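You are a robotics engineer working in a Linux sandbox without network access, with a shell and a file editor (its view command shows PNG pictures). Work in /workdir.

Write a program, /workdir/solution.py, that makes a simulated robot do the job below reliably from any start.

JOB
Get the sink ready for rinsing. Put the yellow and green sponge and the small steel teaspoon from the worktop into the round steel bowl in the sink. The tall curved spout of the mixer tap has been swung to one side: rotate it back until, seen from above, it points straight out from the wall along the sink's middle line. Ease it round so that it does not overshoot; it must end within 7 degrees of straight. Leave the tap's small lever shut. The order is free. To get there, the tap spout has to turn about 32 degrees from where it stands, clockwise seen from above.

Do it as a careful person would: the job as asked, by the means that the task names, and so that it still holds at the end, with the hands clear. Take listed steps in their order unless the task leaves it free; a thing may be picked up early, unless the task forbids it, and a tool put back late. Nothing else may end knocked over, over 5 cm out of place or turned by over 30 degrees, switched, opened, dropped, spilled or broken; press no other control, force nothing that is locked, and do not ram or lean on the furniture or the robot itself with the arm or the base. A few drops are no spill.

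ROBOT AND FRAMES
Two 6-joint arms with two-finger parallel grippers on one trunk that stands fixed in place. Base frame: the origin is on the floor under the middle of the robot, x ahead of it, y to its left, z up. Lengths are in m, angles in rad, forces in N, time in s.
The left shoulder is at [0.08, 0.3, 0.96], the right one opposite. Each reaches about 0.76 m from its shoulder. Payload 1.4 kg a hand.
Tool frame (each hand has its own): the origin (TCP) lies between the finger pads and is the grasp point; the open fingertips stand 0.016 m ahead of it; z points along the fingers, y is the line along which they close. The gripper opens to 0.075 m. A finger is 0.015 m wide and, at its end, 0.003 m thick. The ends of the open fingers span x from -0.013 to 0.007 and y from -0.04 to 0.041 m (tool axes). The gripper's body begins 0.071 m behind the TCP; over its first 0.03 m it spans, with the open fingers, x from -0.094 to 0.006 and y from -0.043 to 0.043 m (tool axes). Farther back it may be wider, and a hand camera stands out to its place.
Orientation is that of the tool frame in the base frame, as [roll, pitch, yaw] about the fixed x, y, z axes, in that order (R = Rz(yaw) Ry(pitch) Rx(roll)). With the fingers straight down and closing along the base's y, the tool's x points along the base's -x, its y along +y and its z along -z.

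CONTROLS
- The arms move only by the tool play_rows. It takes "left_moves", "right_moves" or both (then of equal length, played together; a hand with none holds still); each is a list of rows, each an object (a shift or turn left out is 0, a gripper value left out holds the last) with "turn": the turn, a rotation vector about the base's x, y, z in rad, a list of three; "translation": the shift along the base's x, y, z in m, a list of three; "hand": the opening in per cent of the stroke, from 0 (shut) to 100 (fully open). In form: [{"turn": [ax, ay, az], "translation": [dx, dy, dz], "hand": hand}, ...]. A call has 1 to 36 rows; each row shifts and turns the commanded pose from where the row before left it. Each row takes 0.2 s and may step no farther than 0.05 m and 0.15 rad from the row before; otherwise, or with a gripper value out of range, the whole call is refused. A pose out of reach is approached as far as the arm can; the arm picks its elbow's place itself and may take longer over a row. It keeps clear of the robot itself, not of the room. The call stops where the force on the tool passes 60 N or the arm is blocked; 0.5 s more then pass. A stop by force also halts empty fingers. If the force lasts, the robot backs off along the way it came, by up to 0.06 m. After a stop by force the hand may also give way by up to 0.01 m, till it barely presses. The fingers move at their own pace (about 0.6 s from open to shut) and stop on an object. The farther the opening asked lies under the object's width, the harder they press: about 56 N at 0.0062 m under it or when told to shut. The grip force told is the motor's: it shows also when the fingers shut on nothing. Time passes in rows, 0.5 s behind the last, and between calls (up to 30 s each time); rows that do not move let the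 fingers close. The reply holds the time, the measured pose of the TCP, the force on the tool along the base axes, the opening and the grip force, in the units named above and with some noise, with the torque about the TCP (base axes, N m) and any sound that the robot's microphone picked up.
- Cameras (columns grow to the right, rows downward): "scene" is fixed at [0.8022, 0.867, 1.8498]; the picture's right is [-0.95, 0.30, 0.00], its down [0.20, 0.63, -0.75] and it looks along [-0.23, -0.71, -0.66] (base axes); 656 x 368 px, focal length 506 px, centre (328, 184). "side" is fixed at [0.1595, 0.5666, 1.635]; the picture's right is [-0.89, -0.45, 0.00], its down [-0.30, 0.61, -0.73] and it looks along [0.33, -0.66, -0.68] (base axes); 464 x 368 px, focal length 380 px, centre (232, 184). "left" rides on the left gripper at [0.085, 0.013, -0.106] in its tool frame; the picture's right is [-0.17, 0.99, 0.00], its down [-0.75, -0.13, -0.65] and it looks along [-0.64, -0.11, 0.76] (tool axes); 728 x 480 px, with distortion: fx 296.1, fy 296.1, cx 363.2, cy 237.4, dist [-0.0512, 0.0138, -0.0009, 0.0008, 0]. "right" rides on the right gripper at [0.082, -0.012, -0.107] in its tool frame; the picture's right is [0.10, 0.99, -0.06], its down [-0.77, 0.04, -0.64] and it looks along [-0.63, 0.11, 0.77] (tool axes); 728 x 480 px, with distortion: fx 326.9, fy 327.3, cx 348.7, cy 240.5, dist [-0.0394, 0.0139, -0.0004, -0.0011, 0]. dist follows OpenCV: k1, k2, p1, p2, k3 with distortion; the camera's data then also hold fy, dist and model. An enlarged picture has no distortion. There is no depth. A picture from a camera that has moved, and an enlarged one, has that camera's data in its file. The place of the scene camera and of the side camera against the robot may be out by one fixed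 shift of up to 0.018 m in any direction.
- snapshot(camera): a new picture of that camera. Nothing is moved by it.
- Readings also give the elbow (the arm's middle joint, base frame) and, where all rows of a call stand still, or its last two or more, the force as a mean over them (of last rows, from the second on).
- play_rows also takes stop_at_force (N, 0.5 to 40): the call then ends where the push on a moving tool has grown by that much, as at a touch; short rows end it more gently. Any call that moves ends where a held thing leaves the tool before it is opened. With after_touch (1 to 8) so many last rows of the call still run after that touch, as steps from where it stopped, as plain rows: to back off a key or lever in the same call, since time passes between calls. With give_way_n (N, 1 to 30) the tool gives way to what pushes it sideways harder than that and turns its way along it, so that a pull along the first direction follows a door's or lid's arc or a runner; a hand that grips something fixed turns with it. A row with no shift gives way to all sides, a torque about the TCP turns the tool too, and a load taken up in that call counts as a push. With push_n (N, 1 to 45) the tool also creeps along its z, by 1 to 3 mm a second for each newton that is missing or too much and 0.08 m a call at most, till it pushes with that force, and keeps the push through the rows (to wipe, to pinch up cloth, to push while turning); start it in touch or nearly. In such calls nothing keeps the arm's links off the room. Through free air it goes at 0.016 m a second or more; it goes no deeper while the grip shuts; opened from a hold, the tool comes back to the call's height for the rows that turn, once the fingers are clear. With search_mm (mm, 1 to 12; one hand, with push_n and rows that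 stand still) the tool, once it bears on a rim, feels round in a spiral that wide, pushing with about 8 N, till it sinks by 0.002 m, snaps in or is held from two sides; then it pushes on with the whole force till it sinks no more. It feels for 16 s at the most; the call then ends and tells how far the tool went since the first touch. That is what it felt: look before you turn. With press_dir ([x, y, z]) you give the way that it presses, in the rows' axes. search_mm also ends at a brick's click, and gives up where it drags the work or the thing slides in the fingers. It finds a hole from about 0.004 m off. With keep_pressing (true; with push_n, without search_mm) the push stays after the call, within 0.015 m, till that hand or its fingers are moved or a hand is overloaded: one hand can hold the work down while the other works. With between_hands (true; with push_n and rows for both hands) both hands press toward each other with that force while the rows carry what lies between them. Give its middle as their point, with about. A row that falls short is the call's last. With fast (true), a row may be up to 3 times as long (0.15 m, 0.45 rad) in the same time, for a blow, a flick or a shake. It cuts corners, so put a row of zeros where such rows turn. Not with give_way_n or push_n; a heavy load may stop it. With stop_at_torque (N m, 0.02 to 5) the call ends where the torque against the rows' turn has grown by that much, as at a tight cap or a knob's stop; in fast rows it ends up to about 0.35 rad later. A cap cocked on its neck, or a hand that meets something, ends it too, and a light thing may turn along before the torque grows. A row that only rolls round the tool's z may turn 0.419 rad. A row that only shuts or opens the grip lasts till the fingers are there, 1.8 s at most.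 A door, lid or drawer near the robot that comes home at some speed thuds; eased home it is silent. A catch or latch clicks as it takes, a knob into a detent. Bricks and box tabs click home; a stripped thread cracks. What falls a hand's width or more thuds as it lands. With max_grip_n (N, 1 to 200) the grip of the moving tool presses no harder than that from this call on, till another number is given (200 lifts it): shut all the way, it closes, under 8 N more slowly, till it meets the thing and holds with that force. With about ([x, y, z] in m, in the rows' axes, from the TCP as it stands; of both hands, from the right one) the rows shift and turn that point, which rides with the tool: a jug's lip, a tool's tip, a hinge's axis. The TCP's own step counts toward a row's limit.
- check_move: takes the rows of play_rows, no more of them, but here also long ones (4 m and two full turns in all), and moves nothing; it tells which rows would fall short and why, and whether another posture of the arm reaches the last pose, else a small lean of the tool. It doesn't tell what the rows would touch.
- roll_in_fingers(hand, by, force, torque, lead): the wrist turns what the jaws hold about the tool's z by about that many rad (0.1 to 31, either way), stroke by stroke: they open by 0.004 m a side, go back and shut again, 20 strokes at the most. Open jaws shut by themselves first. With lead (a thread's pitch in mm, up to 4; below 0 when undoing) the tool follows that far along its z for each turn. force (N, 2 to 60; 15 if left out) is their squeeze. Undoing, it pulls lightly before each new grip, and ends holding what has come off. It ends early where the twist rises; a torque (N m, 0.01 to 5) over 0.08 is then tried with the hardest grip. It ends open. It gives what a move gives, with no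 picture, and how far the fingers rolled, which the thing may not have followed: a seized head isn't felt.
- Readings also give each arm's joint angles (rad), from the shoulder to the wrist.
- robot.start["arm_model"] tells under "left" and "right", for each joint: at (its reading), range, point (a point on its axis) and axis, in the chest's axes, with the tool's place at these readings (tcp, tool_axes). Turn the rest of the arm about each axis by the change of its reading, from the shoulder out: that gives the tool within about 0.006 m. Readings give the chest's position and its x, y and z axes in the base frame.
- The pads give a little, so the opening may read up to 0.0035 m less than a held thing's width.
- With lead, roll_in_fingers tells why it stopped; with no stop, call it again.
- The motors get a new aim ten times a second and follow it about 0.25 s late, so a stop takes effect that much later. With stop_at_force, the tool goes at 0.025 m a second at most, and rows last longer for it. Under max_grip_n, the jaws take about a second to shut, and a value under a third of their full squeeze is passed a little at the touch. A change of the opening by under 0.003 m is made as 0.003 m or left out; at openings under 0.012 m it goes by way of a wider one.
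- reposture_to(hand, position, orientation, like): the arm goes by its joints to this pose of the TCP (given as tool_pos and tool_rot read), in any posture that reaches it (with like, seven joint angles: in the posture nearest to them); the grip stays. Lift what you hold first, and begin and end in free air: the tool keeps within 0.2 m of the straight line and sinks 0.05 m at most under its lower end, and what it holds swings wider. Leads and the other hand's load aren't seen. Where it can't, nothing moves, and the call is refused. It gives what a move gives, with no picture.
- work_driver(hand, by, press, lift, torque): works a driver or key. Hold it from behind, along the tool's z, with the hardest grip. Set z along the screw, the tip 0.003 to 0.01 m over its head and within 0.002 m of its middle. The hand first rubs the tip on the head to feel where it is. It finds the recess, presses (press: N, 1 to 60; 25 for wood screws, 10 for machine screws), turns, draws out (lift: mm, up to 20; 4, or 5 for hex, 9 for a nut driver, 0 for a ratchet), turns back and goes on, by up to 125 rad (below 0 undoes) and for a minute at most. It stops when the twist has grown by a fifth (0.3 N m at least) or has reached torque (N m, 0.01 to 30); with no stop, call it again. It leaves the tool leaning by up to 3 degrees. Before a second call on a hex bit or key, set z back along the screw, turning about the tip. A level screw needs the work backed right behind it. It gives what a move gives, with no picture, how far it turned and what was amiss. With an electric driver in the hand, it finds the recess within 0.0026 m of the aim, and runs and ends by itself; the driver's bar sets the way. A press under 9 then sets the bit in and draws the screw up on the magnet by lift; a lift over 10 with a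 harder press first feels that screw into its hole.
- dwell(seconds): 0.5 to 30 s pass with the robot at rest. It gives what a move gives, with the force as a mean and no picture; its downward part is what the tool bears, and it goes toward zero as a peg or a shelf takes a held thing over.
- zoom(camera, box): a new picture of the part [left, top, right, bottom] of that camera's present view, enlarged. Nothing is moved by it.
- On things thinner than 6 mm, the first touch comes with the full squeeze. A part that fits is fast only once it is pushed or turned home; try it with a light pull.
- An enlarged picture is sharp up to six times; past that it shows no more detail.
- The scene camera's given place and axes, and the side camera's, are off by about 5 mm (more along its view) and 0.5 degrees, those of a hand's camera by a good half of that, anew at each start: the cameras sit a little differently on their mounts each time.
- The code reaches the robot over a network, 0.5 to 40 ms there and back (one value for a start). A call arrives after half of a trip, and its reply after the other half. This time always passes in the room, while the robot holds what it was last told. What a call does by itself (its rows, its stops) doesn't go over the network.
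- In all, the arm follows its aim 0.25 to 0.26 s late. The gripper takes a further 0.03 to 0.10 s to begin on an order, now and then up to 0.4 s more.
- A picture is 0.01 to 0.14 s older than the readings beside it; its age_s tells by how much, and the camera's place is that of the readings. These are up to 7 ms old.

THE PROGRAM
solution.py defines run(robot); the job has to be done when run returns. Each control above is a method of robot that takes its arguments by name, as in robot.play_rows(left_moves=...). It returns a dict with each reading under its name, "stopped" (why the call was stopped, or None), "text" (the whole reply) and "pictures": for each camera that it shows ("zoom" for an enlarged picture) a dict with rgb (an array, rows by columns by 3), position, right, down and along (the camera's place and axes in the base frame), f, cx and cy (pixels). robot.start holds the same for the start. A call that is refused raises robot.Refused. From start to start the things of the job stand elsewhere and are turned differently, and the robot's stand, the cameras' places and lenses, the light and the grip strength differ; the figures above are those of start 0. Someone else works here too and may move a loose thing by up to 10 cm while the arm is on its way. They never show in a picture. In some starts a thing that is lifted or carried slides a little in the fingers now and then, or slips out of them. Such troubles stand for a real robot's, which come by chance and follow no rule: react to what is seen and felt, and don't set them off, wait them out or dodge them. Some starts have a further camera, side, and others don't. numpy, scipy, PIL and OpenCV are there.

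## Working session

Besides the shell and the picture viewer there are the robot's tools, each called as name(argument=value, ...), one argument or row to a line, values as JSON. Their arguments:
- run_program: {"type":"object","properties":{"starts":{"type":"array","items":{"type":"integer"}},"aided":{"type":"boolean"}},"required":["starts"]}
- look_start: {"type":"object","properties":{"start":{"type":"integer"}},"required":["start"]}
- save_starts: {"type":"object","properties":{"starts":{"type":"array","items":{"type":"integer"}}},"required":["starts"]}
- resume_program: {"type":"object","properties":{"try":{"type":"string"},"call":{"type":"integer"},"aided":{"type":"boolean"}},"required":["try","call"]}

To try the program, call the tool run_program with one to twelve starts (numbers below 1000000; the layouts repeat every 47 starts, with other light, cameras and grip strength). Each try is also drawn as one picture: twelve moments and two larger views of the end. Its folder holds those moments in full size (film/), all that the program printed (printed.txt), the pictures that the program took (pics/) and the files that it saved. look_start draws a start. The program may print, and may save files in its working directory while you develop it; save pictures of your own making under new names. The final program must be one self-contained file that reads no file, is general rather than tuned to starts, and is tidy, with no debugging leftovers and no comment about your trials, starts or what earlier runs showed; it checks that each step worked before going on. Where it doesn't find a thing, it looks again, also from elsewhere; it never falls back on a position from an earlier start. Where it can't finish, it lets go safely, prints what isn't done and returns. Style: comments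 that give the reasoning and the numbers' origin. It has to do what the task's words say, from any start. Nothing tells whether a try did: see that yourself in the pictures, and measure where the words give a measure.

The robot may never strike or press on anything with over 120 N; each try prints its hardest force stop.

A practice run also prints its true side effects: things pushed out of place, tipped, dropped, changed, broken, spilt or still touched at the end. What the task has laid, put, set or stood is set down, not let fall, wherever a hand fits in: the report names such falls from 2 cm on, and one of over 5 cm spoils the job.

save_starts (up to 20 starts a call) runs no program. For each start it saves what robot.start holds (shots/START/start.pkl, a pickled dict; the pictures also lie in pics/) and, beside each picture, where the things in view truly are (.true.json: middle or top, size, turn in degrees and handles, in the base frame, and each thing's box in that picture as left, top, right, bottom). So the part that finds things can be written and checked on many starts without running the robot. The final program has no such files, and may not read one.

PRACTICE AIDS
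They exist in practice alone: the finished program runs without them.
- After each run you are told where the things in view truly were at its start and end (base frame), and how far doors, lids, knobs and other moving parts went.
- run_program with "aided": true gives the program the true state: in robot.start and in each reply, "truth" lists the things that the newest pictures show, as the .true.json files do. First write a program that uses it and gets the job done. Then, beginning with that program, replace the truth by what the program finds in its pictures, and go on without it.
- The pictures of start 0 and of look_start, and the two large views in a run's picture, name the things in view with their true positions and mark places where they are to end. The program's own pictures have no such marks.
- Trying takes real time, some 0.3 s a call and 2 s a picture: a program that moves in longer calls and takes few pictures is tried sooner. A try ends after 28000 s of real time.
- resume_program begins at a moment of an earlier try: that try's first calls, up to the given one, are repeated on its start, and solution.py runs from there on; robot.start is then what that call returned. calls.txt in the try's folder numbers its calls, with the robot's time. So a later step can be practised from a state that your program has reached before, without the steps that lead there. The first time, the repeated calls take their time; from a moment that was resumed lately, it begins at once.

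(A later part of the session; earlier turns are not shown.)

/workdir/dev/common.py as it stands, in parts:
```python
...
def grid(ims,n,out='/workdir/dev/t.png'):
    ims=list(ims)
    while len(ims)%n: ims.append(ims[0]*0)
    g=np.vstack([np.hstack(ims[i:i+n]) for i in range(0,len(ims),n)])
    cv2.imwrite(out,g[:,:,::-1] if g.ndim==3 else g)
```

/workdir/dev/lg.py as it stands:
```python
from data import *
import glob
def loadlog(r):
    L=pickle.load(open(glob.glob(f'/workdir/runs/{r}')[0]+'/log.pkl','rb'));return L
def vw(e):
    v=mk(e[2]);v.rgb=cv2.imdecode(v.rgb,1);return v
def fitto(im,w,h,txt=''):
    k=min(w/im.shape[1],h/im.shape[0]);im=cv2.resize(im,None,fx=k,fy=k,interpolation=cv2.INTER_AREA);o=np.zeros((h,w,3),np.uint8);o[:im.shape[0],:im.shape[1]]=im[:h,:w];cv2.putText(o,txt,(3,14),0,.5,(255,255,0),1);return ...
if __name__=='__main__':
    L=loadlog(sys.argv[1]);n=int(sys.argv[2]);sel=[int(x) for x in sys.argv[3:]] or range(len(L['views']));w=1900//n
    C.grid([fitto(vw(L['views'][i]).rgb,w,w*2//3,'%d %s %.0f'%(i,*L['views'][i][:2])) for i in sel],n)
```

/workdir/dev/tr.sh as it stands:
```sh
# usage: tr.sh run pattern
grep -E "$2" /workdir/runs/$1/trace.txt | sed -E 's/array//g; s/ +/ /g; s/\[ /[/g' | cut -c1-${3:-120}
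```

```bash
cd /workdir; cat dev/hooks.py; grep -n "def still_in_sight" -B2 -A22 src/*.py; cat dev/gr.py
```

```text
# ======================= DEV HOOKS (not part of the final program) =======================
import pickle as _pk, time as _tm, traceback as _tb, functools as _ft
np.set_printoptions(precision=1, suppress=True, linewidth=200)
_S = dict(job=None, truth={}, views=[], clock=0, t0=_tm.time())
def _p(*a):
    with open('trace.txt', 'a') as f: print('%4.0f' % _S['clock'], *a, file=f)
class _Rob:
    def __init__(s, r): s.r = r; s.start = r.start; s.Refused = r.Refused; s.note(r.start)
    def note(s, x):
        for t in x.get('truth') or []: _S['truth'][t['name']] = t
        _S['clock'] = x.get('clock', _S['clock']); return x
    def __getattr__(s, n): return lambda **k: s.note(getattr(s.r, n)(**k))
def _T():
    if 'T' not in _S:
        try:
            T = _S['truth']; sp = T['tap spout']; pv = np.array(sp['pivot']); v = np.array(sp['handles'][0]) - pv
            _S['T'] = Sink(pv[0], pv[1], T['teaspoon']['foot_top_z'][0], np.arctan2(-v[1], -v[0]) - np.radians(sp['now']), (sp['centre'][2] - T['steel mixing bowl']['foot_top_z'][0]) / 0.4357)
        except KeyError: return None
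    return _S['T']
def _keep(tag, v):
    d = dict(v.__dict__); d['rgb'] = cv2.imencode('.jpg', v.rgb, [1, 97, cv2.IMWRITE_JPEG_SAMPLING_FACTOR, cv2.IMWRITE_JPEG_SAMPLING_FACTOR_444])[1]
    _S['views'].append((tag, _S['clock'], d, copy.deepcopy(_S['truth'])))
def _wrap(owner, name, after):
    f = owner[name] if isinstance(owner, dict) else getattr(owner, name)
    def g(*a, **k):
        r = f(*a, **k)
        try: after(r, *a, **k)
        except Exception: _tb.print_exc()
        return r
    owner.__setitem__(name, g) if isinstance(owner, dict) else setattr(owner, name, g)
def _found(name):
    def after(r, top, *a, **k):
        t = _S['truth'].get(name); e = ''
        if r and t and _T(): e = 'err %s' % ((r.position - _T().from_base(np.array(t['centre'])))[:2] * 1e3)
        _p('find', name, r and (r.position[:2] * 1e3, round(float(np.degrees(turn_of(r.axes)[2])))), e, sorted(_S.pop('like', []))[::-1][:3])
    return after
for _n in list(FINDERS): _wrap(FINDERS, _n, _found(_n))
_wrap(globals(), 'best_on_grids', lambda r, f, *a: len(r[0]) == 3 and _S.setdefault('like', []).append(round(float(r[1]), 2)))
_wrap(globals(), 'fit_camera', lambda r, v: (_p('fit', '%.2f' % r[1]), _keep('ref', r[0])))
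_wrap(globals(), 'find_bowl', lambda r, v, *d: _p('bowl', r is not None and r * 1e3, *d))
_wrap(globals(), 'spout_support', lambda r, v, a, d: _S.setdefault('sp', []).append('%.1f/%.2f' % (np.degrees(a[r.argmax()]), r.max())))
_wrap(globals(), 'find_spout', lambda r, v: _p('spout', r is not None and '%.1f' % np.degrees(r), *_S.pop('sp'), 'true', _S['truth'].get('tap spout', {}).get('now')))
_wrap(globals(), 'pose_on_speckle', lambda r, ref, v, d: _p('speckle', 'FAIL' if r is None else '%s %s sd %.1f' % ((r[0].position - v.position) * 1e3, np.degrees(turn_of(r[0].axes @ v.axes.T)), np.sqrt(np.trace(r[1][:3, :3])) * 1e3)))
_wrap(Calibration, 'add', lambda r, c, h, *a: _p('  cal', h, c.knows(h), '%.1f' % length(c.last), (c.sink.numbers - _T().numbers) * 1e3 if _T() else '', np.degrees(c.errors[h][:6])))
_wrap(Job, 'enlarged', lambda r, j, cam, *a: j.reference and _keep(cam + '+', r))
_wrap(Job, 'hand_view', lambda r, j, h: _keep(h, r))
_wrap(Job, 'choose', lambda r, j, th, *a: _p('choose', th.name, r[0], 'relay' if 'down' in r[1] else 'drag' if 'drawn' in r[1] else 'direct', '%.1f' % r[1].cost, 'along %.0f pitch %.0f lean %.0f' % (r[1].numbers[0] * 1e3, *np.degrees(r[1].numbers[1:3]))))
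_wrap(Planner, 'release', lambda r, *a: _p('release %.1f fall %.0f' % (r.cost, r.settling * 1e3), r.numbers[:2] * 1e3, np.degrees(r.numbers[2:5])))
_wrap(Planner, 'sweep', lambda r, p, h, *a: _p('sweep', h, '%.1f' % r.cost, np.degrees(r.numbers[:3]), r.numbers[3:] * 1e3))
_wrap(Planner, 'path', lambda r, p, h, *a: len(r) > 2 and _p('   detour', h, '%.1f vs %.1f' % (length(np.diff(r, axis=0)).sum(), length(r[-1] - r[0]))))
def _st(a):
    return 'miss %s %.1f F %s w %.1f' % ((a.pose[0] - Posture(a.hand, a.course).tcp) * 1e3, np.degrees(length(turn_of(a.pose[1] @ Posture(a.hand, a.course).axes.T))), np.array(a.reply[a.hand + '_force']), a.width * 1e3)
_wrap(Arm, 'follow', lambda r, a, w, sp, *k: sp < FREE and _p('   steer' if k else '   follow', a.hand, a.trim[:3] * 1e3 if k else sp, _st(a)))
_wrap(BowlPicture, 'sponge', lambda r, b, e: _p('bed', r is not None and r * 1e3, [int(np.sum(x & ~y)) for x, y in zip(b.colours, e.colours)]))
_wrap(BowlPicture, 'shows_more_than', lambda r, b, e: _p('more', r))
_wrap(globals(), 'still_in_sight', lambda r, a, b: (_p('insight', r, sponge_pixels(a).sum(), sponge_pixels(b).sum(), '%.2f' % sponge_pixels(b)[sponge_pixels(a)].mean()), _keep('laden', a), _keep('emptied', b)))
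def _fingers(r, a, o, f=200):
    _p('   fingers', a.hand, '%.0f' % (o * 1e3), f, _st(a), a.reply[a.hand + '_grasp_force'])
_wrap(Arm, 'set_fingers', _fingers)
def _snap(tag):
    def after(r, j, h, *a):
        _keep(tag, j.snapshot(h).posed(*j.camera_pose(h)))
    return after
if SNAPS: _wrap(Job, 'check_grip', _snap('grip'))
_wrap(Arm, 'send', lambda r, a, rows, **k: (a.reply['stopped'] or 'reach' in a.reply['text'] or 'sound' in a.reply['text'] or 'heard' in a.reply['text']) and _p('!!', [l for l in a.reply['text'].split('\n') if not l.startswith(('left_', 'right_', 'chest', 'clock'))]))
_wrap(Job, '__init__', lambda r, j, rob: _S.update(job=j))
def _slip(r, a, rows, **k):
    if a.reply['stopped']: _p('STOP at', _S['job'].calibration and _S['job'].calibration.sink.from_base(a.pose[0]) * 1e3)
_wrap(Arm, 'send', _slip)
Trouble.__init__ = lambda s, *a: (Exception.__init__(s, *a), _p('TROUBLE', *a))[0]
_run = run
def run(robot):
    try: _run(_Rob(robot))
    except Exception: print(_tb.format_exc()[-600:]); _p(_tb.format_exc())
    j = _S['job']
    _pk.dump(dict(views=_S['views'], T=_T() and _T().numbers, heights=j.room.heights, sightings=j.calibration and j.calibration.sightings, sink=j.calibration and j.calibration.sink.numbers, errors=j.calibration and j.calibration.errors, given=j.calibration and (j.calibration.given.position, j.calibration.given.axes)), open('log.pkl', 'wb'))
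    import resource; _p('real %.0fs' % (_tm.time() - _S['t0']), resource.getrusage(0).ru_maxrss // 1000, 'MB')
src/c_worktop.py-103-
src/c_worktop.py-104-
src/c_worktop.py:105:def still_in_sight(laden, emptied):
src/c_worktop.py-106-    return sponge_pixels(emptied).sum() > 0.8 * sponge_pixels(laden).sum()
src/c_worktop.py-107-
src/c_worktop.py-108-
src/c_worktop.py-109-def find_sponge(top, expected=None):
src/c_worktop.py-110-    """The sponge on whichever face it lies, or None.
src/c_worktop.py-111-
src/c_worktop.py-112-    A block's outline, laid once at the height of its foot and once at that of its top,
src/c_worktop.py-113-    overlaps itself in just its footprint, from wherever it is seen.
src/c_worktop.py-114-    """
src/c_worktop.py-115-    cell, best, least = 0.001, None, 0.4
src/c_worktop.py-116-    corner = CORNER - [0.05, 0]
src/c_worktop.py-117-    shape = (np.array(TOP_SHAPE) * CELL / cell).astype(int)
src/c_worktop.py-118-
src/c_worktop.py-119-    def colours(height):
src/c_worktop.py-120-        return sponge_colours(tint(top.view.from_above(corner, shape, cell, height)) - top.cast)
src/c_worktop.py-121-
src/c_worktop.py-122-    def outline(green, yellow):
src/c_worktop.py-123-        # The colours bleed about a cell beyond the sponge.
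src/c_worktop.py-124-        return ndimage.binary_erosion(~opened(~(green | yellow), 5))
src/c_worktop.py-125-
src/c_worktop.py-126-    green, yellow = colours(0.0)
src/c_worktop.py-127-    foot = outline(green, yellow)
from lg import *
# chosen views: run:index or run:grip
ims=[]
for a in sys.argv[1:]:
    r,k=a.split(':');L=loadlog(r);V=L['views']
    idx=[i for i,e in enumerate(V) if e[0]=='grip'] if k=='grip' else [max(i for i,e in enumerate(V) if e[1]<=float(t)+.5) for t in k.split(',')]
    ims+=[fitto(vw(V[i]).rgb,420,280,'%s %s %.0f'%(r[4:],*V[i][:2])) for i in idx]
C.grid(ims,4)
```

```bash
cd /workdir/dev; cat > ins.py <<'E'
from lg import *
ims=[]
for r in sys.argv[1:]:
    V=loadlog(r)['views']
    idx=[i for i,e in enumerate(V) if e[0] in('laden','emptied')][:2]
    ims+=[fitto(vw(V[i]).rgb,364,240,'%s %s %.0f'%(r[4:],*V[i][:2])) for i in idx]
C.grid(ims,4)
E
python ins.py 024_start23 024_start26 024_start68 024_start27 024_start61 024_start20 022_start2 023_start2; bash tr.sh 024_start47 "choose|STOP|fingers|release|insight" 150
```

```text
 96 choose sponge left direct 1.9 along 21 pitch 42 lean -5
 113 fingers left 75 200 miss [-0.7 -1.7 0.6] 0.5 F [0.6 -0.2 2.8] w 75.0 0.0
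 130 fingers left 75 200 miss [2. -2.6 1.6] 0.5 F [-4.8 7.1 -1.4] w 75.0 0.1
 140 fingers left 0 4 miss [1.3 -2.2 -3. ] 0.1 F [2.3 -4.7 2.3] w 57.8 2.3
 145 release 1.4 fall 14 [-19.4 12.9] [18.6 -10. 16.3]
 171 fingers left 75 200 miss [0.5 0.1 0.3] 0.4 F [-5.1 1. 0.6] w 75.0 0.1
 176 insight False 11570 5577 0.02
 186 choose teaspoon right direct 1.3 along -5 pitch 42 lean -14
 203 fingers right 50 200 miss [0.2 0.2 -1.6] 0.4 F [0. -0.4 -3.9] w 50.0 0.0
 206 choose teaspoon right direct 1.2 along 10 pitch 43 lean -15
 218 fingers right 50 200 miss [-0.3 -0.6 4.8] 0.7 F [-0.8 0.2 1.4] w 50.0 0.1
 220 choose teaspoon right direct 2.1 along -22 pitch 16 lean -6
 232 fingers right 50 200 miss [0.7 -0.9 -1.7] 0.8 F [2.9 -0.7 0.8] w 50.0 0.1
 252 fingers right 26 200 miss [0.8 -1.1 0.6] 0.4 F [0.6 -0.8 1.7] w 26.0 0.1
 261 fingers right 0 30 miss [1. 0.9 0.8] 0.6 F [-1.9 0.8 2.4] w 6.5 47.3
 264 STOP at [-393.8 -552.2 51. ]
 266 fingers right 26 200 miss [0. -0.2 0. ] 0.0 F [-0.1 0.5 0.6] w 26.0 0.1
 272 choose teaspoon right direct 2.1 along -16 pitch 27 lean 1
 310 fingers right 50 200 miss [0.9 -1.7 -1. ] 0.1 F [-0.2 1.3 -3. ] w 50.0 0.1
 340 fingers right 26 200 miss [0.1 -0.1 -2.3] 0.3 F [-0.4 -0.5 1.7] w 26.0 0.1
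 350 fingers right 0 30 miss [1.5 -1.2 1.9] 0.9 F [-2.2 -0.2 1.7] w 6.1 47.3
 353 STOP at [-417.5 -553.1 59.3]
 355 fingers right 26 200 miss [0. 0.2 -0.4] 0.1 F [-0.7 0.6 -0.1] w 26.0 0.1
 371 choose teaspoon right direct 0.7 along -13 pitch 48 lean -11
 406 fingers right 50 200 miss [1.1 0.1 -1.1] 0.3 F [-1.4 0.8 -2.9] w 50.0 0.1
 434 fingers right 26 200 miss [0.1 0.7 -0. ] 0.4 F [0.2 0.5 1.5] w 26.0 0.1
 445 fingers right 0 30 miss [1.1 2. 1.4] 0.9 F [-2.7 1.6 2.4] w 6.3 49.3
 450 STOP at [-430.7 -540.5 71.5]
 452 fingers right 26 200 miss [0. 0.2 -0.1] 0.1 F [-1.2 -1.1 -0.7] w 26.0 0.1
 469 choose teaspoon right direct 0.8 along -7 pitch 49 lean -14
 493 fingers right 50 200 miss [0.8 0.3 -0.7] 0.2 F [-0.6 0.3 -2.9] w 50.0 0.0
 525 fingers right 26 200 miss [1.2 1.1 0.5] 0.1 F [-0.9 1.3 1.4] w 26.0 0.1
 536 fingers right 0 30 miss [0.3 1.5 0.8] 0.5 F [-2.6 1.4 0.7] w 6.1 48.1
 542 release 0.7 fall 8 [-16.9 -3.9] [40. 8.3 -3.1]
 574 fingers right 34 200 miss [1.8 0.9 6.1] 0.9 F [-7.4 -6.5 1.3] w 34.2 0.0
 615 fingers left 62 200 miss [1.8 -2.8 2.9] 1.1 F [-0.1 -0.2 -0.4] w 62.1 0.0
 639 fingers left 0 8 miss [0.4 0.2 0.4] 0.2 F [-9.3 4.8 -0.2] w 22.1 11.8
 641 fingers left 26 200 miss [-0. -1.4 1.1] 0.2 F [0.3 -0.3 0.7] w 26.2 0.0
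 683 fingers left 62 200 miss [0.3 -1.9 0.3] 0.6 F [-2.1 0.7 0.4] w 62.1 0.1Traceback (most recent call last):
  File "/workdir/dev/ins.py", line 4, in <module>
    V=loadlog(r)['views']
      ~~~~~~~^^^
  File "/workdir/dev/lg.py", line 4, in loadlog
    L=pickle.load(open(glob.glob(f'/workdir/runs/{r}')[0]+'/log.pkl','rb'));return L
                  ~~~~^^^^^^^^^^^^^^^^^^^^^^^^^^^^^^^^^^^^^^^^^^^^^^^^^^^^
FileNotFoundError: [Errno 2] No such file or directory: '/workdir/runs/022_start2/log.pkl'
```

View /workdir/dev/t.png

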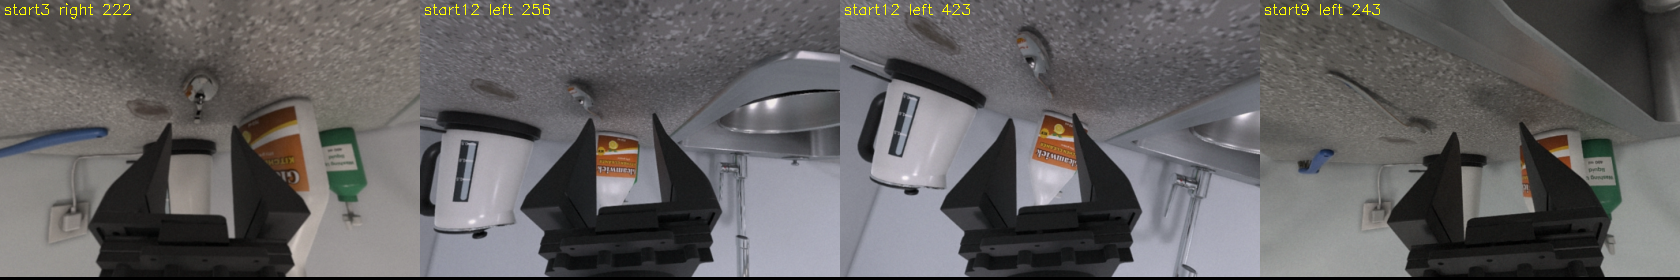

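```bash
cd /workdir/dev; python ins.py 024_start23 024_start26 024_start68 024_start27 024_start61 024_start20; ls ../runs/02[0-3]_start2/pics | head -40
```

```text
../runs/020_start2/pics:
104_scene.json
104_scene.png
107_scene.json
107_scene.png
109_scene.json
109_scene.png

../runs/022_start2/pics:
101_scene.json
101_scene.png
103_scene.json
103_scene.png
105_scene.json
105_scene.png
108_scene.json
108_scene.png

../runs/023_start2/pics:
102_scene.json
102_scene.png
104_scene.json
104_scene.png
107_scene.json
107_scene.png
110_scene.json
110_scene.png
114_scene.json
114_scene.png
117_scene.json
117_scene.png
```

View /workdir/dev/t.png

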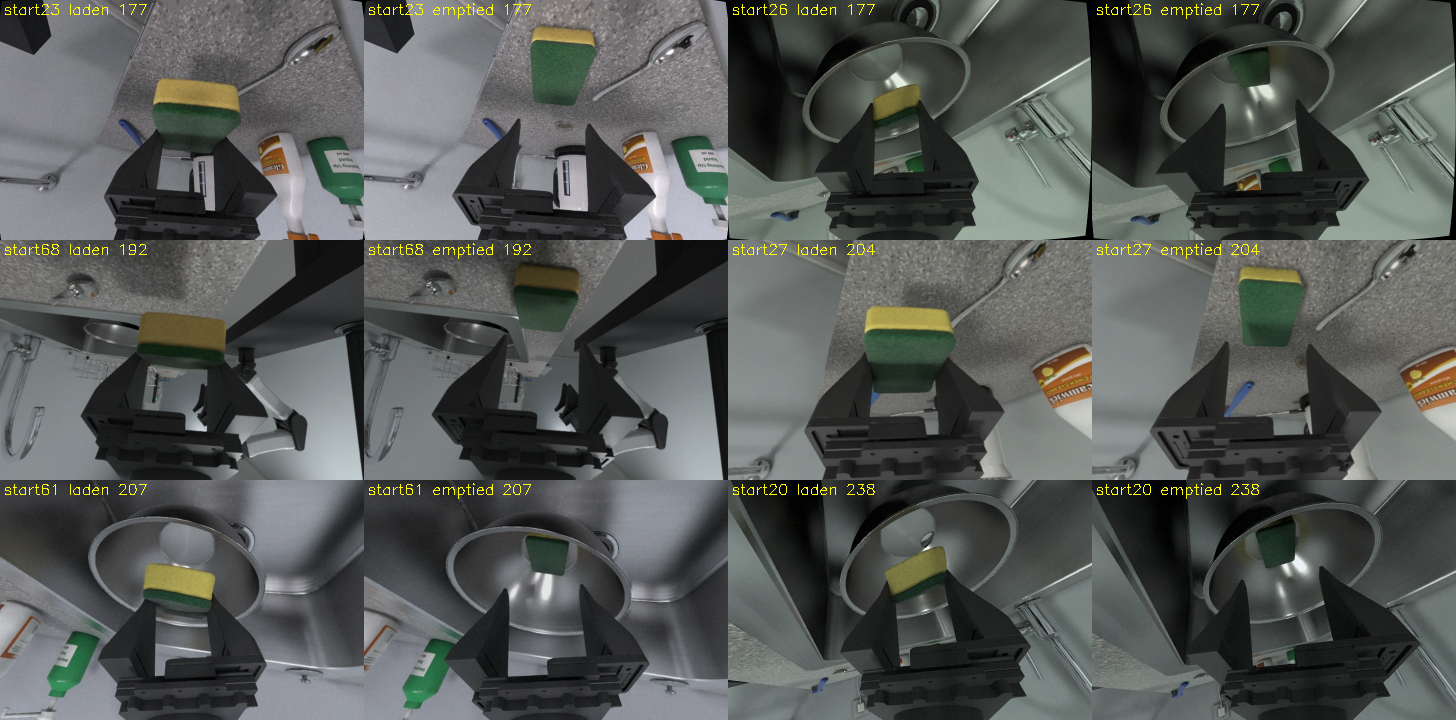

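```bash
cd /workdir; ls runs/01[78]_start2 runs/02[0-3]_start2 runs/01[78]_start2/pics; cat runs/02[0-3]_start2/printed.txt | cut -c1-200 | head -30; sed -n 75,104p src/c_worktop.py
```

```text
runs/017_start2:
both.png
calls.txt
film
film.png
pics
printed.txt
solution.py

runs/017_start2/pics:
103_left.json
103_left.png
104_zoom.json
104_zoom.png

runs/018_start2:
calls.txt
film
film.png
pics
printed.txt
solution.py

runs/018_start2/pics:
104_left.json
104_left.png
106_left.json
106_left.png
109_left.json
109_left.png
111_left.json
111_left.png

runs/020_start2:
calls.txt
film
film.png
pics
printed.txt
solution.py

runs/022_start2:
calls.txt
film
film.png
pics
printed.txt
solution.py

runs/023_start2:
calls.txt
film
film.png
pics
printed.txt
solution.py
down 180.1 [0.6282, 0.2075, 0.8279] 0.075 0.1 
[[0.636, 0.217, 0.762]]
shut 186.0 [0.6249, 0.2086, 0.8166] 0.0 13.2 
open 187.7 [0.629, 0.2066, 0.8308] 0.0746 0.1 
[[0.636, 0.217, 0.762]]
up 190.3 [0.6043, 0.2206, 0.8583] 0.0746 0.1 
[[0.636, 0.217, 0.762]]
start [0.6253, 0.2074, 0.7742] 0.075 [[0.644, 0.194, 0.754]]
shaken [0.6267, 0.2032, 0.7772] 0.075 [[0.644, 0.191, 0.753]]
up [0.6119, 0.2111, 0.7975] 0.075 [[0.629, 0.203, 0.763]]
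shut [0.6246, 0.2065, 0.7744] 0.0541 [[0.64, 0.192, 0.751]]
start [0.6253, 0.2074, 0.7742] 0.075 [[0.644, 0.194, 0.754]]
up [0.6081, 0.2141, 0.817] 0.075 [[0.618, 0.21, 0.778]]
shut [0.6257, 0.2077, 0.7721] 0.0568 [[0.637, 0.196, 0.753]]
up [0.6085, 0.2144, 0.8171] 0.0748 [[0.64, 0.195, 0.753]]
pressed [0.6273, 0.2065, 0.7593] 0.0748 [[0.64, 0.195, 0.753]]
up [0.6076, 0.2141, 0.8168] 0.0748 [[0.641, 0.194, 0.753]]
    def __init__(self, name, place, yaw, size, certainty):
        self.name, self.size, self.certainty = name, np.array(size), certainty
        self.position, self.axes = xyz(*place, 0), about("z", yaw)
        # The certainty is about 0.9 in a clear sight of the thing; look-alikes stay under 0.7.
        self.sure = certainty > 0.7

    def moved(self, position, axes):
        thing = copy.copy(self)
        thing.position, thing.axes = position, axes
        return thing

    def lies_as(self, other):
        """Whether a grip that was planned for the other suits this one too."""
        return (length(self.position - other.position) < 0.015 and self.size[2] == other.size[2]
                and self.axes[:, 0] @ other.axes[:, 0] > np.cos(0.15))


def sponge_colours(tints):
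    """Masks of the scourer's green and the foam's yellow; orange has far more red."""
    red, blue = tints[..., 0], tints[..., 1]
    return ((red < -0.12) & (blue < -0.03),
            (blue < -0.3) & (red >= -0.12) & (red < -0.36 * blue) & (red < 0.3))


def sponge_pixels(view):
    """Where a view shows the sponge's colours; most of any view is grey or black."""
    tints = tint(view.rgb)
    return opened(np.any(sponge_colours(tints - np.median(tints, (0, 1))), 0), 5)
```

```bash
cd /workdir; cat src/f_planner.py src/g_arms.py
```

```text
# --------------------------------------------------------------------- planning

PARKED = np.array([0, -0.8, 2.2, 1.1, 0, 0])
OTHER = {"left": "right", "right": "left"}
# Each wish below costs 1 when it is only just tolerable, and much more beyond that.
WORKABLE = 12.0
# This leaves 2 cm between each finger and the spout.
SPOUT_OPENING = 0.062


def wish(value, good, tolerable):
    shortfall = np.maximum((good - value) / (good - tolerable), 0)
    return np.minimum(shortfall, 1) ** 2 + 30 * np.maximum(shortfall - 1, 0)


class Plan(dict):
    """Arrays that describe many candidate plans, or the values of the chosen one."""
    __getattr__ = dict.__getitem__


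class Planner:
    """Searches postures. Joint angles here are the true ones, not those that are read."""

    def __init__(self, room, calibration):
        self.room, self.calibration = room, calibration
        self.random = np.random.default_rng(0)

    @property
    def sink(self):
        return self.calibration.sink

    def search(self, candidates, ranges, rounds=14):
        """The cheapest plan: scatter over the ranges, then ever closer round the best."""
        low, high = np.array(ranges, float).T
        tried = self.random.uniform(low, high, (1500, len(low)))
        for spread in np.geomspace(0.2, 0.008, rounds):
            best = tried[np.argsort(in_batches(lambda batch: candidates(*batch.T).cost, tried))[:25]]
            steps = self.random.normal(0, spread, (400, len(low))) * (high - low)
            steps *= self.random.random(steps.shape) < 0.5
            tried = np.vstack([best, np.clip(np.repeat(best, 16, 0) + steps, low, high)])
        plans = Plan(candidates(*tried.T), numbers=tried)
        return Plan({key: values[plans.cost.argmin()] for key, values in plans.items()})

    def strain(self, hand, joints):
        """The cost of coming near the joints' ends. A nearly straight elbow is hard to steer."""
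        read = joints - self.calibration.errors[hand][:6]
        return (wish(np.minimum(read - LOWEST, HIGHEST - read), 0.12, 0.04)[..., [0, 1, 3, 4, 5]].sum(-1)
                + wish(np.minimum(read, joints)[..., 2] - CRANK, 0.55, 0.2) + wish(read[..., 2], 2.8, 3))

    def from_robot(self, hand, centres):
        """How near balls come to the beam and to the other arm, which is parked."""
        beam = corner_distance(np.maximum(centres[..., 0] - BEAM[0], np.abs(centres[..., 1]) - BEAM[1]),
                               centres[..., 2] - BEAM[2])
        parked = corner_distance(centres[..., 0] - 0.27,
                                 np.abs(centres[..., 1] - ROOT[OTHER[hand]][1]) - 0.07)
        return np.minimum(beam, parked)

    def gaps(self, hand, joints, opening, wanted=None, spout=None):
        """For each ball of the arm, its gap to what it may work close to, and to all else."""
        posture = Posture(hand, joints)
        centres, radii = arm_balls(posture, opening)
        points = self.sink.from_base(centres)
        near = np.min([self.room.from_worktop(points), self.room.from_bowl(points),
                       self.room.from_spout(points, self.room.spout if spout is None else spout)], 0)
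        far = np.minimum(self.room.from_others(points), self.room.from_lying(points, wanted))
        upper_arm = segment_distance(centres, ROOT[hand] - 0.04 * UP, posture.elbow[..., None, :])
        own = np.minimum(self.from_robot(hand, centres), upper_arm - 0.05) - radii
        own[..., -UPPER_BALLS - 1:] = 1
        return near * self.sink.scale - radii, np.minimum(far * self.sink.scale - radii, own)

    def clearance(self, hand, joints, opening, load=None):
        """The least gap of the arm and of its load (balls in the tool frame) to anything."""
        least = np.minimum(*self.gaps(hand, joints, opening)).min(-1)
        if load is not None:
            least = np.minimum(least, self.load_gap(hand, joints, load))
        return least

    def load_gap(self, hand, joints, load):
        posture = Posture(hand, joints)
        points = self.sink.from_base(placed(posture.tcp, posture.axes, load[..., :3]))
        room = self.room
        return (np.min([room.from_worktop(points), room.from_bowl(points), room.from_others(points),
                        room.from_spout(points, room.spout), room.from_lying(points, None)], 0)
                - load[..., 3]).min(-1)

    def path(self, hand, start, goal, opening, load, margin):
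        """Joint waypoints that keep the margin, or near the ends what those leave of it."""
        ends = np.array([start, goal])
        end_gaps, end_tcps = self.clearance(hand, ends, opening, load), Posture(hand, ends).tcp
        shares = np.linspace(0, 1, 10)[1:, None]

        def candidates(*detour):
            corners = np.linspace(start, goal, 4) + np.pad(xyz(*detour).reshape(-1, 2, 6),
                                                           ((0, 0), (1, 1), (0, 0)))
            legs = np.diff(corners, axis=1)
            joints = (corners[:, :-1, None] + shares * legs[:, :, None]).reshape(len(legs), -1, 6)
            tcps = Posture(hand, joints).tcp
            needed = np.minimum(margin, (end_gaps - 0.003 + 0.2 * length(tcps[..., None, :] - end_tcps)).min(-1))
            lack = np.maximum(needed - self.clearance(hand, joints, opening, load), 0)
            # A load stays low, so that it would not fall far.
            height = 0 if load is None else 6 * tcps[..., 2].mean(-1)
            return Plan(corners=corners, lack=lack.max(-1), cost=(
                length(legs).sum(-1) + 100 * lack.max(-1) + 300 * lack.mean(-1) + height
                + 50 * np.maximum(0.12 - slack(corners[:, 1:3]), 0).sum(-1)))

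        if candidates(*np.zeros((12, 1))).lack[0] == 0:
            return ends
        for width in (0.5, 1.2):
            plan = self.search(candidates, [(-width, width)] * 12, rounds=5)
            if plan.lack < margin / 2:
                return plan.corners
        raise Trouble(f"there is no free way for the {hand} arm")

    def way_in(self, hand, tcp, axes, back, opening, wanted, pad_gap):
        """Joints along a straight way in to a pose, and what it costs to go there."""
        shares = np.array([1, 0.6, 0.3, 0])[:, None]
        joints = joints_for(hand, tcp[:, None] + shares * back[:, None], axes[:, None])
        near, far = self.gaps(hand, joints, opening, wanted)
        pads = near[..., :PADS].min(-1)
        # The calibration is good to about 3 mm at the fingers and 5 mm farther up the arm.
        cost = (self.strain(hand, joints).max(-1) + wish(far.min((1, 2)), 0.03, 0.006)
                + wish(near[..., PADS:].min((1, 2)), 0.014, 0.005)
                + wish(pads[:, 0], 0.03, 0.015) + wish(pads.min(-1), pad_gap + 0.004, pad_gap))
        return joints, cost

    def grips(self, hand, thing, along, pitch, lean, side, steep):
        """Grips across a thing: pitched about the closing line, leant about the thing's length."""
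        facing = self.sink.axes @ thing.axes @ about("z", np.pi * (side > 0))
        axes = facing @ pointing(0.0, pitch, lean)
        if thing.name == "sponge":
            opening, floor = STROKE, 0.004
            height = np.full_like(along, thing.size[2] - 0.014)
            cost = wish(np.abs(lean), 0.03, 0.22) + wish(np.abs(along), 0.004, 0.03)
        else:
            # The soft arm may press its fingertips 3 mm into the worktop: so they are
            # sure to be under the handle, which is only 2 mm thick.
            opening, floor = 0.026, -0.003
            height = np.zeros_like(along)
            # Leaning, the upper fingertip passes over the handle unless that arches high enough.
            arch, half_width = (np.interp(along, *SPOON_HANDLE.T[[0, i]]) for i in (1, 2))
            bite = arch - (opening / 2 + half_width + 0.003) * np.abs(np.sin(lean))
            cost = (wish(np.abs(lean), 0.05, 0.5) + wish(np.abs(along + 0.004), 0.006, 0.045)
                    + wish(bite, 0.005, 0.002))
        tcp = self.sink.to_base(thing.position + along[:, None] * thing.axes[..., 0] + xyz(0, 0, height))
        tips = FINGER_BALLS[:PADS // 2]
        down = (-axes[:, 2, ::2] @ tips[:, :3:2].T + tips[:, 3]
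                + np.abs(axes[:, 2, 1:2]) * (tips[:, 1] + opening / 2)).max(-1)
        lacking = np.maximum(self.sink.to_base(thing.position)[..., 2] + floor + down - tcp[:, 2], 0)
        tcp = tcp + axes[..., 2] * (lacking / axes[:, 2, 2])[:, None]
        # The way in lies between the fingers, from along them to as steep as can be.
        inward = (facing @ pointing(0.0, pitch * (1 - steep), lean))[..., 2]
        back = -(0.075 - 0.7 * thing.position[..., 2:]) * inward
        joints, way = self.way_in(hand, tcp, axes, back, opening, thing.name, -0.012)
        balls = thing_balls(thing)
        centres = self.sink.to_base(placed(thing.position, thing.axes, balls[:, :3]))
        load = np.concatenate([(centres - tcp[:, None]) @ axes,
                               np.broadcast_to(balls[:, 3:], (len(tcp), len(balls), 1))], -1)
        return Plan(cost=cost + way, way=way, joints=joints, load=load, opening=np.full(len(tcp), opening))

    @staticmethod
    def grip_ranges(thing):
        along = (-0.03, 0.03) if thing.name == "sponge" else (-0.048, 0.012)
        return [along, (-1.0, 1.0), (-0.55, 0.55), (-1, 1), (0, 1)]

    RELEASE_RANGES = [(-0.05, 0.05), (-0.05, 0.05), (-0.3, 1.0), (-0.9, 0.9), (-2.05, 2.05), (0, 1)]

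    def releases(self, hand, load, opening, x, y, tilt, lean, roll, steep):
        """Poses in which the load just rests in the bowl, or on the sponge if that is there."""
        bed = xyz(0, 0, BOWL_WALL[0, 1]) if self.room.bed is None else self.room.bed
        toward = self.sink.to_base(self.room.bowl) - ROOT[hand]
        axes = pointing(np.arctan2(toward[1], toward[0]), tilt, lean) @ about("z", roll)
        offsets, radii = load[..., :3] @ flipped(axes), load[..., 3]
        middle = offsets.mean(-2)
        offsets = (offsets - middle[:, None]) @ self.sink.axes / self.sink.scale
        out = length((offsets + xyz(x, y, 0)[:, None])[..., :2]) + 0.4 * radii
        ground = np.maximum(np.interp(out, *BOWL_WALL.T), bed[2])
        height = (ground + radii - offsets[..., 2]).max(-1)
        tcp = self.sink.to_base(self.room.bowl + xyz(x, y, height)) - middle
        back = 0.13 * unit(steep[:, None] * UP - (1 - steep[:, None]) * axes[..., 2])
        joints, cost = self.way_in(hand, tcp, axes, back, opening, None, 0.0)
        # A tilted load tips flat when it is let go; by under 2 cm, that is still setting it
        # down. The pads have to stand steep, or it stays lying on the lower one.
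        settling = height - max(bed[2] + SPOON_SIZE[2] / 2, SPONGE_SIZE[2] / 2 + 0.003)
        cost += (4 * wish(settling, 0.0, 0.026) + wish(np.abs(axes[:, 2, 1]), 0.35, 0.6)
                 + wish(np.hypot(x - bed[0], y - bed[1]), 0.008, 0.045)
                 + wish(self.load_gap(hand, joints[:, :2], load[..., None, :, :]).min(-1), 0.015, 0.004))
        return Plan(cost=cost, joints=joints, settling=settling)

    def release(self, hand, load, opening):
        return self.search(lambda *numbers: self.releases(hand, load, opening, *numbers),
                           self.RELEASE_RANGES)

    def grip_for_bowl(self, hand, thing):
        """The best grip with which this hand can also lay the thing into the bowl."""
        def candidates(*numbers):
            grips = self.grips(hand, thing, *numbers[:5])
            releases = self.releases(hand, grips.load, grips.opening[0], *numbers[5:])
            return Plan(grips, cost=grips.cost + releases.cost, dbg=xyz(grips.cost, releases.cost, releases.settling, *numbers))

        return self.search(candidates, self.grip_ranges(thing) + self.RELEASE_RANGES, rounds=24)

    def grip_for_relay(self, hand, thing):
        """The best way to lay the thing where and as the hand nearer the bowl takes it well."""
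        next_hand = min(ROOT, key=lambda arm: length(self.sink.to_base(self.room.bowl) - ROOT[arm]))

        def candidates(*numbers):
            x, y, turn = numbers[10:13]
            laid = thing.moved(xyz(x, y, 0), about("z", turn) @ thing.axes)
            grips = self.grips(hand, thing, *numbers[:5])
            downs = self.grips(hand, laid, *numbers[:5])
            second = self.grips(next_hand, laid, *numbers[5:10])
            releases = self.releases(next_hand, second.load, second.opening[0], *numbers[13:])
            cost = (grips.cost + downs.way + second.cost + releases.cost
                    + wish(self.room.space_around(laid), 0.03, 0.012) + length(laid.position - thing.position))
            return Plan(grips, cost=cost, down=downs.joints, dbg=xyz(grips.cost, releases.cost, releases.settling, *numbers))

        spot = [(FRONT_EDGE, -0.25), (-0.6, -SINK_RIM[2]), (-2.0, 2.0)]
        return self.search(candidates, 2 * self.grip_ranges(thing) + spot + self.RELEASE_RANGES, rounds=40)

    def drags(self, hand, thing, along, tilt, lean, roll, steep, veer, pull):
        """Ways to set the shut fingertips on a thing and draw it nearer. Nearly level fingers
        reach a hand's breadth farther than any grip from above."""
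        if thing.name == "sponge":
            # The scourer holds the fingertips once they dent it.
            height, cost = thing.size[2] - 0.01, wish(np.abs(along), 0.004, 0.025)
        else:
            # The neck is too narrow to press on; the handle and the hollow are not.
            height = np.interp(along, [-0.056, 0.0, 0.04], [0.002, 0.011, 0.002]) - 0.003
            cost = np.interp(along, [-0.03, -0.01, 0.01, 0.03, 0.042], [0, 1, 10, 10, 0])
        spot = self.sink.to_base(thing.position + along[:, None] * thing.axes[:, 0] + xyz(0, 0, height))
        heading = np.arctan2(*(spot - ROOT[hand]).T[1::-1])
        axes = pointing(heading, tilt, lean) @ about("z", roll)
        tips = combinations([-0.004, 0.006], [-0.003, 0.003], [FINGERTIP]) @ flipped(axes)
        tcp = spot - tips[np.arange(len(tips)), tips[..., 2].argmin(-1)]
        shift = -pull[:, None] * about("z", heading + veer)[..., 0]
        back = 0.06 * unit(steep[:, None] * UP - (1 - steep[:, None]) * axes[..., 2])
        (joints, way), (down, end) = (self.way_in(hand, place, axes, back, 0.0, thing.name, -0.008)
                                      for place in (tcp, tcp + shift))
        for share, space in ((0.3, 0.0), (0.6, 0.004), (1, 0.012)):
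            drawn = thing.moved(thing.position + share * shift @ self.sink.axes, thing.axes)
            cost = cost + wish(self.room.space_around(drawn), space + 0.015, space)
        return Plan(cost=cost + way + end + wish(pull * np.cos(veer), 0.1, 0.05) + 0.3 * tilt,
                    joints=joints, drawn=down, opening=0 * pull)

    def drag(self, hand, thing):
        along = (-0.03, 0.03) if thing.name == "sponge" else (-0.048, 0.048)
        return self.search(lambda *numbers: self.drags(hand, thing, *numbers),
                           [along, (0.2, 1.3), (-0.9, 0.9), (-2.0, 2.0), (0.4, 1), (-1.2, 1.2),
                            (0.04, 0.12)], rounds=24)

    def aimed(self, hand, plan, thing):
        """The same grip or drag, for the thing as it is seen now."""
        numbers = plan.numbers[:, None]
        again = (self.drags(hand, thing, *numbers) if "drawn" in plan
                 else self.grips(hand, thing, *numbers[:5]))
        return Plan(plan, joints=again.joints[0])

    def sweep(self, hand, start, end):
        """A way to hold the spout just above its mouth and lead it from one angle to another."""
        shares = np.linspace(0, 1, 6)
        angles = start + shares * (end - start)

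        def candidates(first, last, tilt, height, depth):
            askew = first[:, None] + shares * (last - first)[:, None]
            axes = self.sink.axes @ pointing(angles + askew, tilt[:, None])
            tube = xyz(-SPOUT_REACH * np.cos(angles), -SPOUT_REACH * np.sin(angles), height[:, None])
            tcp = self.sink.to_base(tube) + depth[:, None, None] * axes[..., 2]
            # The hand comes and goes along its fingers.
            order = [0, *range(len(shares)), -1]
            back = 0.06 * np.r_[1, 0 * shares, 1][:, None] * axes[:, order][..., 2]
            joints = joints_for(hand, tcp[:, order] - back, axes[:, order])
            near, far = self.gaps(hand, joints, SPOUT_OPENING, spout=angles[order, None])
            cost = (self.strain(hand, joints).max(-1) + wish(far.min((1, 2)), 0.04, 0.012)
                    + wish(near.min((1, 2)), 0.012, 0.004) + wish(np.abs(askew).max(-1), 0.2, 1.1)
                    + wish(np.abs(tilt - np.pi / 2), 0.15, 0.8) + wish(depth, 0.004, -0.012))
            return Plan(cost=cost, joints=joints)

        return self.search(candidates, [(-1.2, 1.2), (-1.2, 1.2), (0.9, 2.2),
                                        (SPOUT_MOUTH + 0.022, SPOUT_BEND - 0.012), (-0.01, 0.005)])

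    def viewpoint(self, hand, mount, spots, worth, margin, earlier=()):
        """A posture from which the hand camera sees the spots best, unlike the earlier ones.

        worth rates the sight of a spot by its distance and the sine of the angle of sight.
        """
        def candidates(*angles):
            joints = xyz(*angles)
            posture = Posture(hand, joints)
            rays = self.sink.to_base(spots) - placed(posture.tcp, posture.axes, mount[0][None])
            in_tool = rays @ posture.axes
            right, down, along = np.moveaxis(in_tool @ mount[1], -1, 0)
            past_fingers = in_tool @ unit(np.cross([0, 1, 0], 1.5 * FINGERTIP * UP - mount[0])) > 0
            seen = past_fingers & (np.abs(right) < 0.95 * along) & (np.abs(down) < 0.65 * along)
            cost = (self.strain(hand, joints) + 0.1 * length(joints - PARKED)
                    + wish(self.clearance(hand, joints, STROKE), margin + 0.02, margin)
                    - 6 * np.minimum((seen * worth(length(rays), -unit(rays)[..., 2])).sum(-1), 1))
            for before in earlier:
                cost += 3 * np.exp(-length((joints - before) * [2, 1, 1, 1, 1, 0.7]))
            return Plan(cost=cost, joints=joints)

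        plan = self.search(candidates, [(-1.2, 1.2), (-0.8, 1), (0.9, 2.5), (0, 1.45), (-0.7, 0.7),
                                        (-1.4, 1.4)])
        if plan.cost > 6:
            raise Trouble(f"the {hand} hand has no free place to look from")
        return plan.joints
# ---------------------------------------------------------------- moving an arm

ROW_TIME, MOST_ROWS = 0.2, 36


def spaced(start, poses):
    """The poses, with more between those that lie over a row's 0.05 m or 0.15 rad apart."""
    result = []
    for (tcp, axes), (next_tcp, next_axes) in zip([start] + poses, poses):
        shift, turn = next_tcp - tcp, turn_of(next_axes @ axes.T)
        count = int(max(length(shift) / 0.048, length(turn) / 0.145)) + 1
        result += [(tcp + share * shift, turned(share * turn) @ axes)
                   for share in np.arange(1, count + 1) / count]
    return result


class Arm:
    """Turns joint paths into rows. All here is as the robot reads it, without the offsets."""

    def __init__(self, robot, hand):
        self.robot, self.hand, self.reply = robot, hand, robot.start
        self.opening = self.width
        self.take_bearings()
        tcp, axes = self.pose
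        camera = View(robot.start["pictures"][hand])
        self.mount = (camera.position - tcp) @ axes, axes.T @ camera.axes

    @property
    def pose(self):
        return (np.array(self.reply[self.hand + "_tool_pos"], float),
                Rotation.from_euler("xyz", self.reply[self.hand + "_tool_rot"]).as_matrix())

    @property
    def width(self):
        return self.reply[self.hand + "_width"]

    def take_bearings(self):
        # aim is what the rows add up to: the pose of the joints in course, shifted by trim.
        self.aim, self.trim = self.pose, np.zeros(6)
        self.course = joints_for(self.hand, *self.aim)

    def send(self, rows, **options):
        try:
            self.reply = self.robot.play_rows(**{self.hand + "_moves": rows}, **options)
        except self.robot.Refused as refusal:
            raise Trouble(f"a move of the {self.hand} arm was refused: {refusal}") from refusal

    def play(self, tcps, axes):
        """Go through the poses, a row each. Two rows at the end let the arm come to rest."""
        poses = list(zip(tcps, axes))
        poses += poses[-1:] * 2
        while poses:
            poses = spaced(self.aim, poses)
            batch = poses[:MOST_ROWS]
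            self.send([{"translation": (tcp - before[0]).tolist(),
                        "turn": turn_of(frame @ before[1].T).tolist()}
                       for before, (tcp, frame) in zip([self.aim] + batch, batch)])
            self.aim, done = batch[-1], len(batch)
            if self.reply["stopped"]:
                self.take_bearings()
                raise Trouble(f"the {self.hand} arm was stopped: {self.reply['stopped']}")
            if "out of reach" in self.reply["text"]:
                # A row that falls short ends the call: go on from the next one.
                self.aim = self.pose
                done = np.argmin([length(tcp - self.aim[0]) for tcp, _ in batch]) + 1
            poses = poses[done:]

    def follow(self, waypoints, speed, trim=0.0):
        """Move through joint waypoints, starting and ending gently."""
        joints = chain([self.course, *waypoints], 0.004)
        # A radian of a joint or of the tool takes as long as 0.3 m of the tool's way.
        way = Posture(self.hand, joints)
        turns = np.maximum(length(np.diff(joints, axis=0)),
                           length(turn_of(way.axes[1:] @ flipped(way.axes[:-1]))))
        steps = np.maximum(length(np.diff(way.tcp, axis=0)), 0.3 * turns)
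        clock = np.r_[0, np.cumsum(steps)] / speed
        pace = np.convolve(np.ones(int(clock[-1] / ROW_TIME) + 1), np.ones(3))
        shares = np.cumsum(pace) / pace.sum()
        posture = Posture(self.hand, xyz(*(np.interp(shares * clock[-1], clock, angles)
                                           for angles in joints.T)))
        trims = self.trim + shares[:, None] * (trim - self.trim)
        self.play(posture.tcp + trims[:, :3], turned(trims[:, 3:]) @ posture.axes)
        self.course, self.trim = joints[-1], trims[-1]

    def steer(self, waypoints, speed, lead):
        """Move through waypoints, making up on each leg for what the one before fell short.

        Friction stops the soft joints up to a centimetre off. Corrected at rest they stick
        and then jump, but corrected on the way they follow. The aim runs ahead by lead at
        most, which limits the push: the arm gives about a millimetre for each newton or more.
        """
        trim, most = self.trim, np.repeat([lead, 4 * lead], 3)
        for waypoint in waypoints:
            self.follow([waypoint], speed, trim)
            tcp, axes = self.pose
            if length(self.aim[0] - tcp) > lead + 0.015:
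                raise Trouble(f"something holds the {self.hand} hand back")
            trim = np.clip(np.r_[self.aim[0] - tcp, turn_of(self.aim[1] @ axes.T)], -most, most)

    def set_fingers(self, opening, force=200):
        self.send([{"hand": float(np.clip(100 * opening / STROKE, 0, 100))}, {}, {}, {}],
                  max_grip_n=force)
        self.opening = max(opening, self.width)

    def rise(self):
        """Straight up to 1.02 m, over any worktop, before anything is known of the room."""
        tcp, axes = self.aim
        if tcp[2] < 1.0:
            # Far out, the arm reaches that height only with the fingers tilted outward.
            shares = np.linspace(0, 1, 12)[1:]
            self.play(tcp + shares[:, None] * (1.02 - tcp[2]) * UP,
                      about("y", -shares * (0.5 if tcp[0] > 0.35 else 0.1)) @ axes)
            self.course = joints_for(self.hand, *self.aim)
```

```bash
cd /workdir/dev; cat > t_x.py <<'E'
from lg import *
from PIL import Image
ims=[fitto(np.array(Image.open(f).convert('RGB')),364,240,f[-14:]) for f in sorted(glob.glob('/workdir/runs/01[78]_start2/pics/*left.png'))]
C.grid(ims,3)
E
python t_x.py; cat ../runs/018_start2/printed.txt | cut -c1-200; tail -20 ../runs/018_start2/solution.py
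```

```text
start 176.6 [0.5911, 0.2304, 0.8884] 0.075 0.0 None
179.1 [[0.598, 0.229, 0.848]]
181.6 [[0.598, 0.229, 0.848]]
184.1 [[0.598, 0.229, 0.848]]
186.7 [[0.598, 0.229, 0.848]]
import numpy as np
def run(robot):
    r=robot.start
    def show(t,r): print(t,r['clock'],r['left_tool_pos'],r['left_width'],r['left_grasp_force'],r.get('stopped'))
    show('start',r)
    if r['left_width']>0.05:
        def sp():
            return [t['centre'] for t in robot.snapshot(camera='left')['truth'] if t['name']=='sponge']
        for i in range(4):
            r=robot.dwell(seconds=2); print(r['clock'],sp())
    else:
        for i in range(3):
            r=robot.play_rows(left_moves=[{"translation":[0.004*(-1)**i,0,0]}]*10); show('move',r)
```

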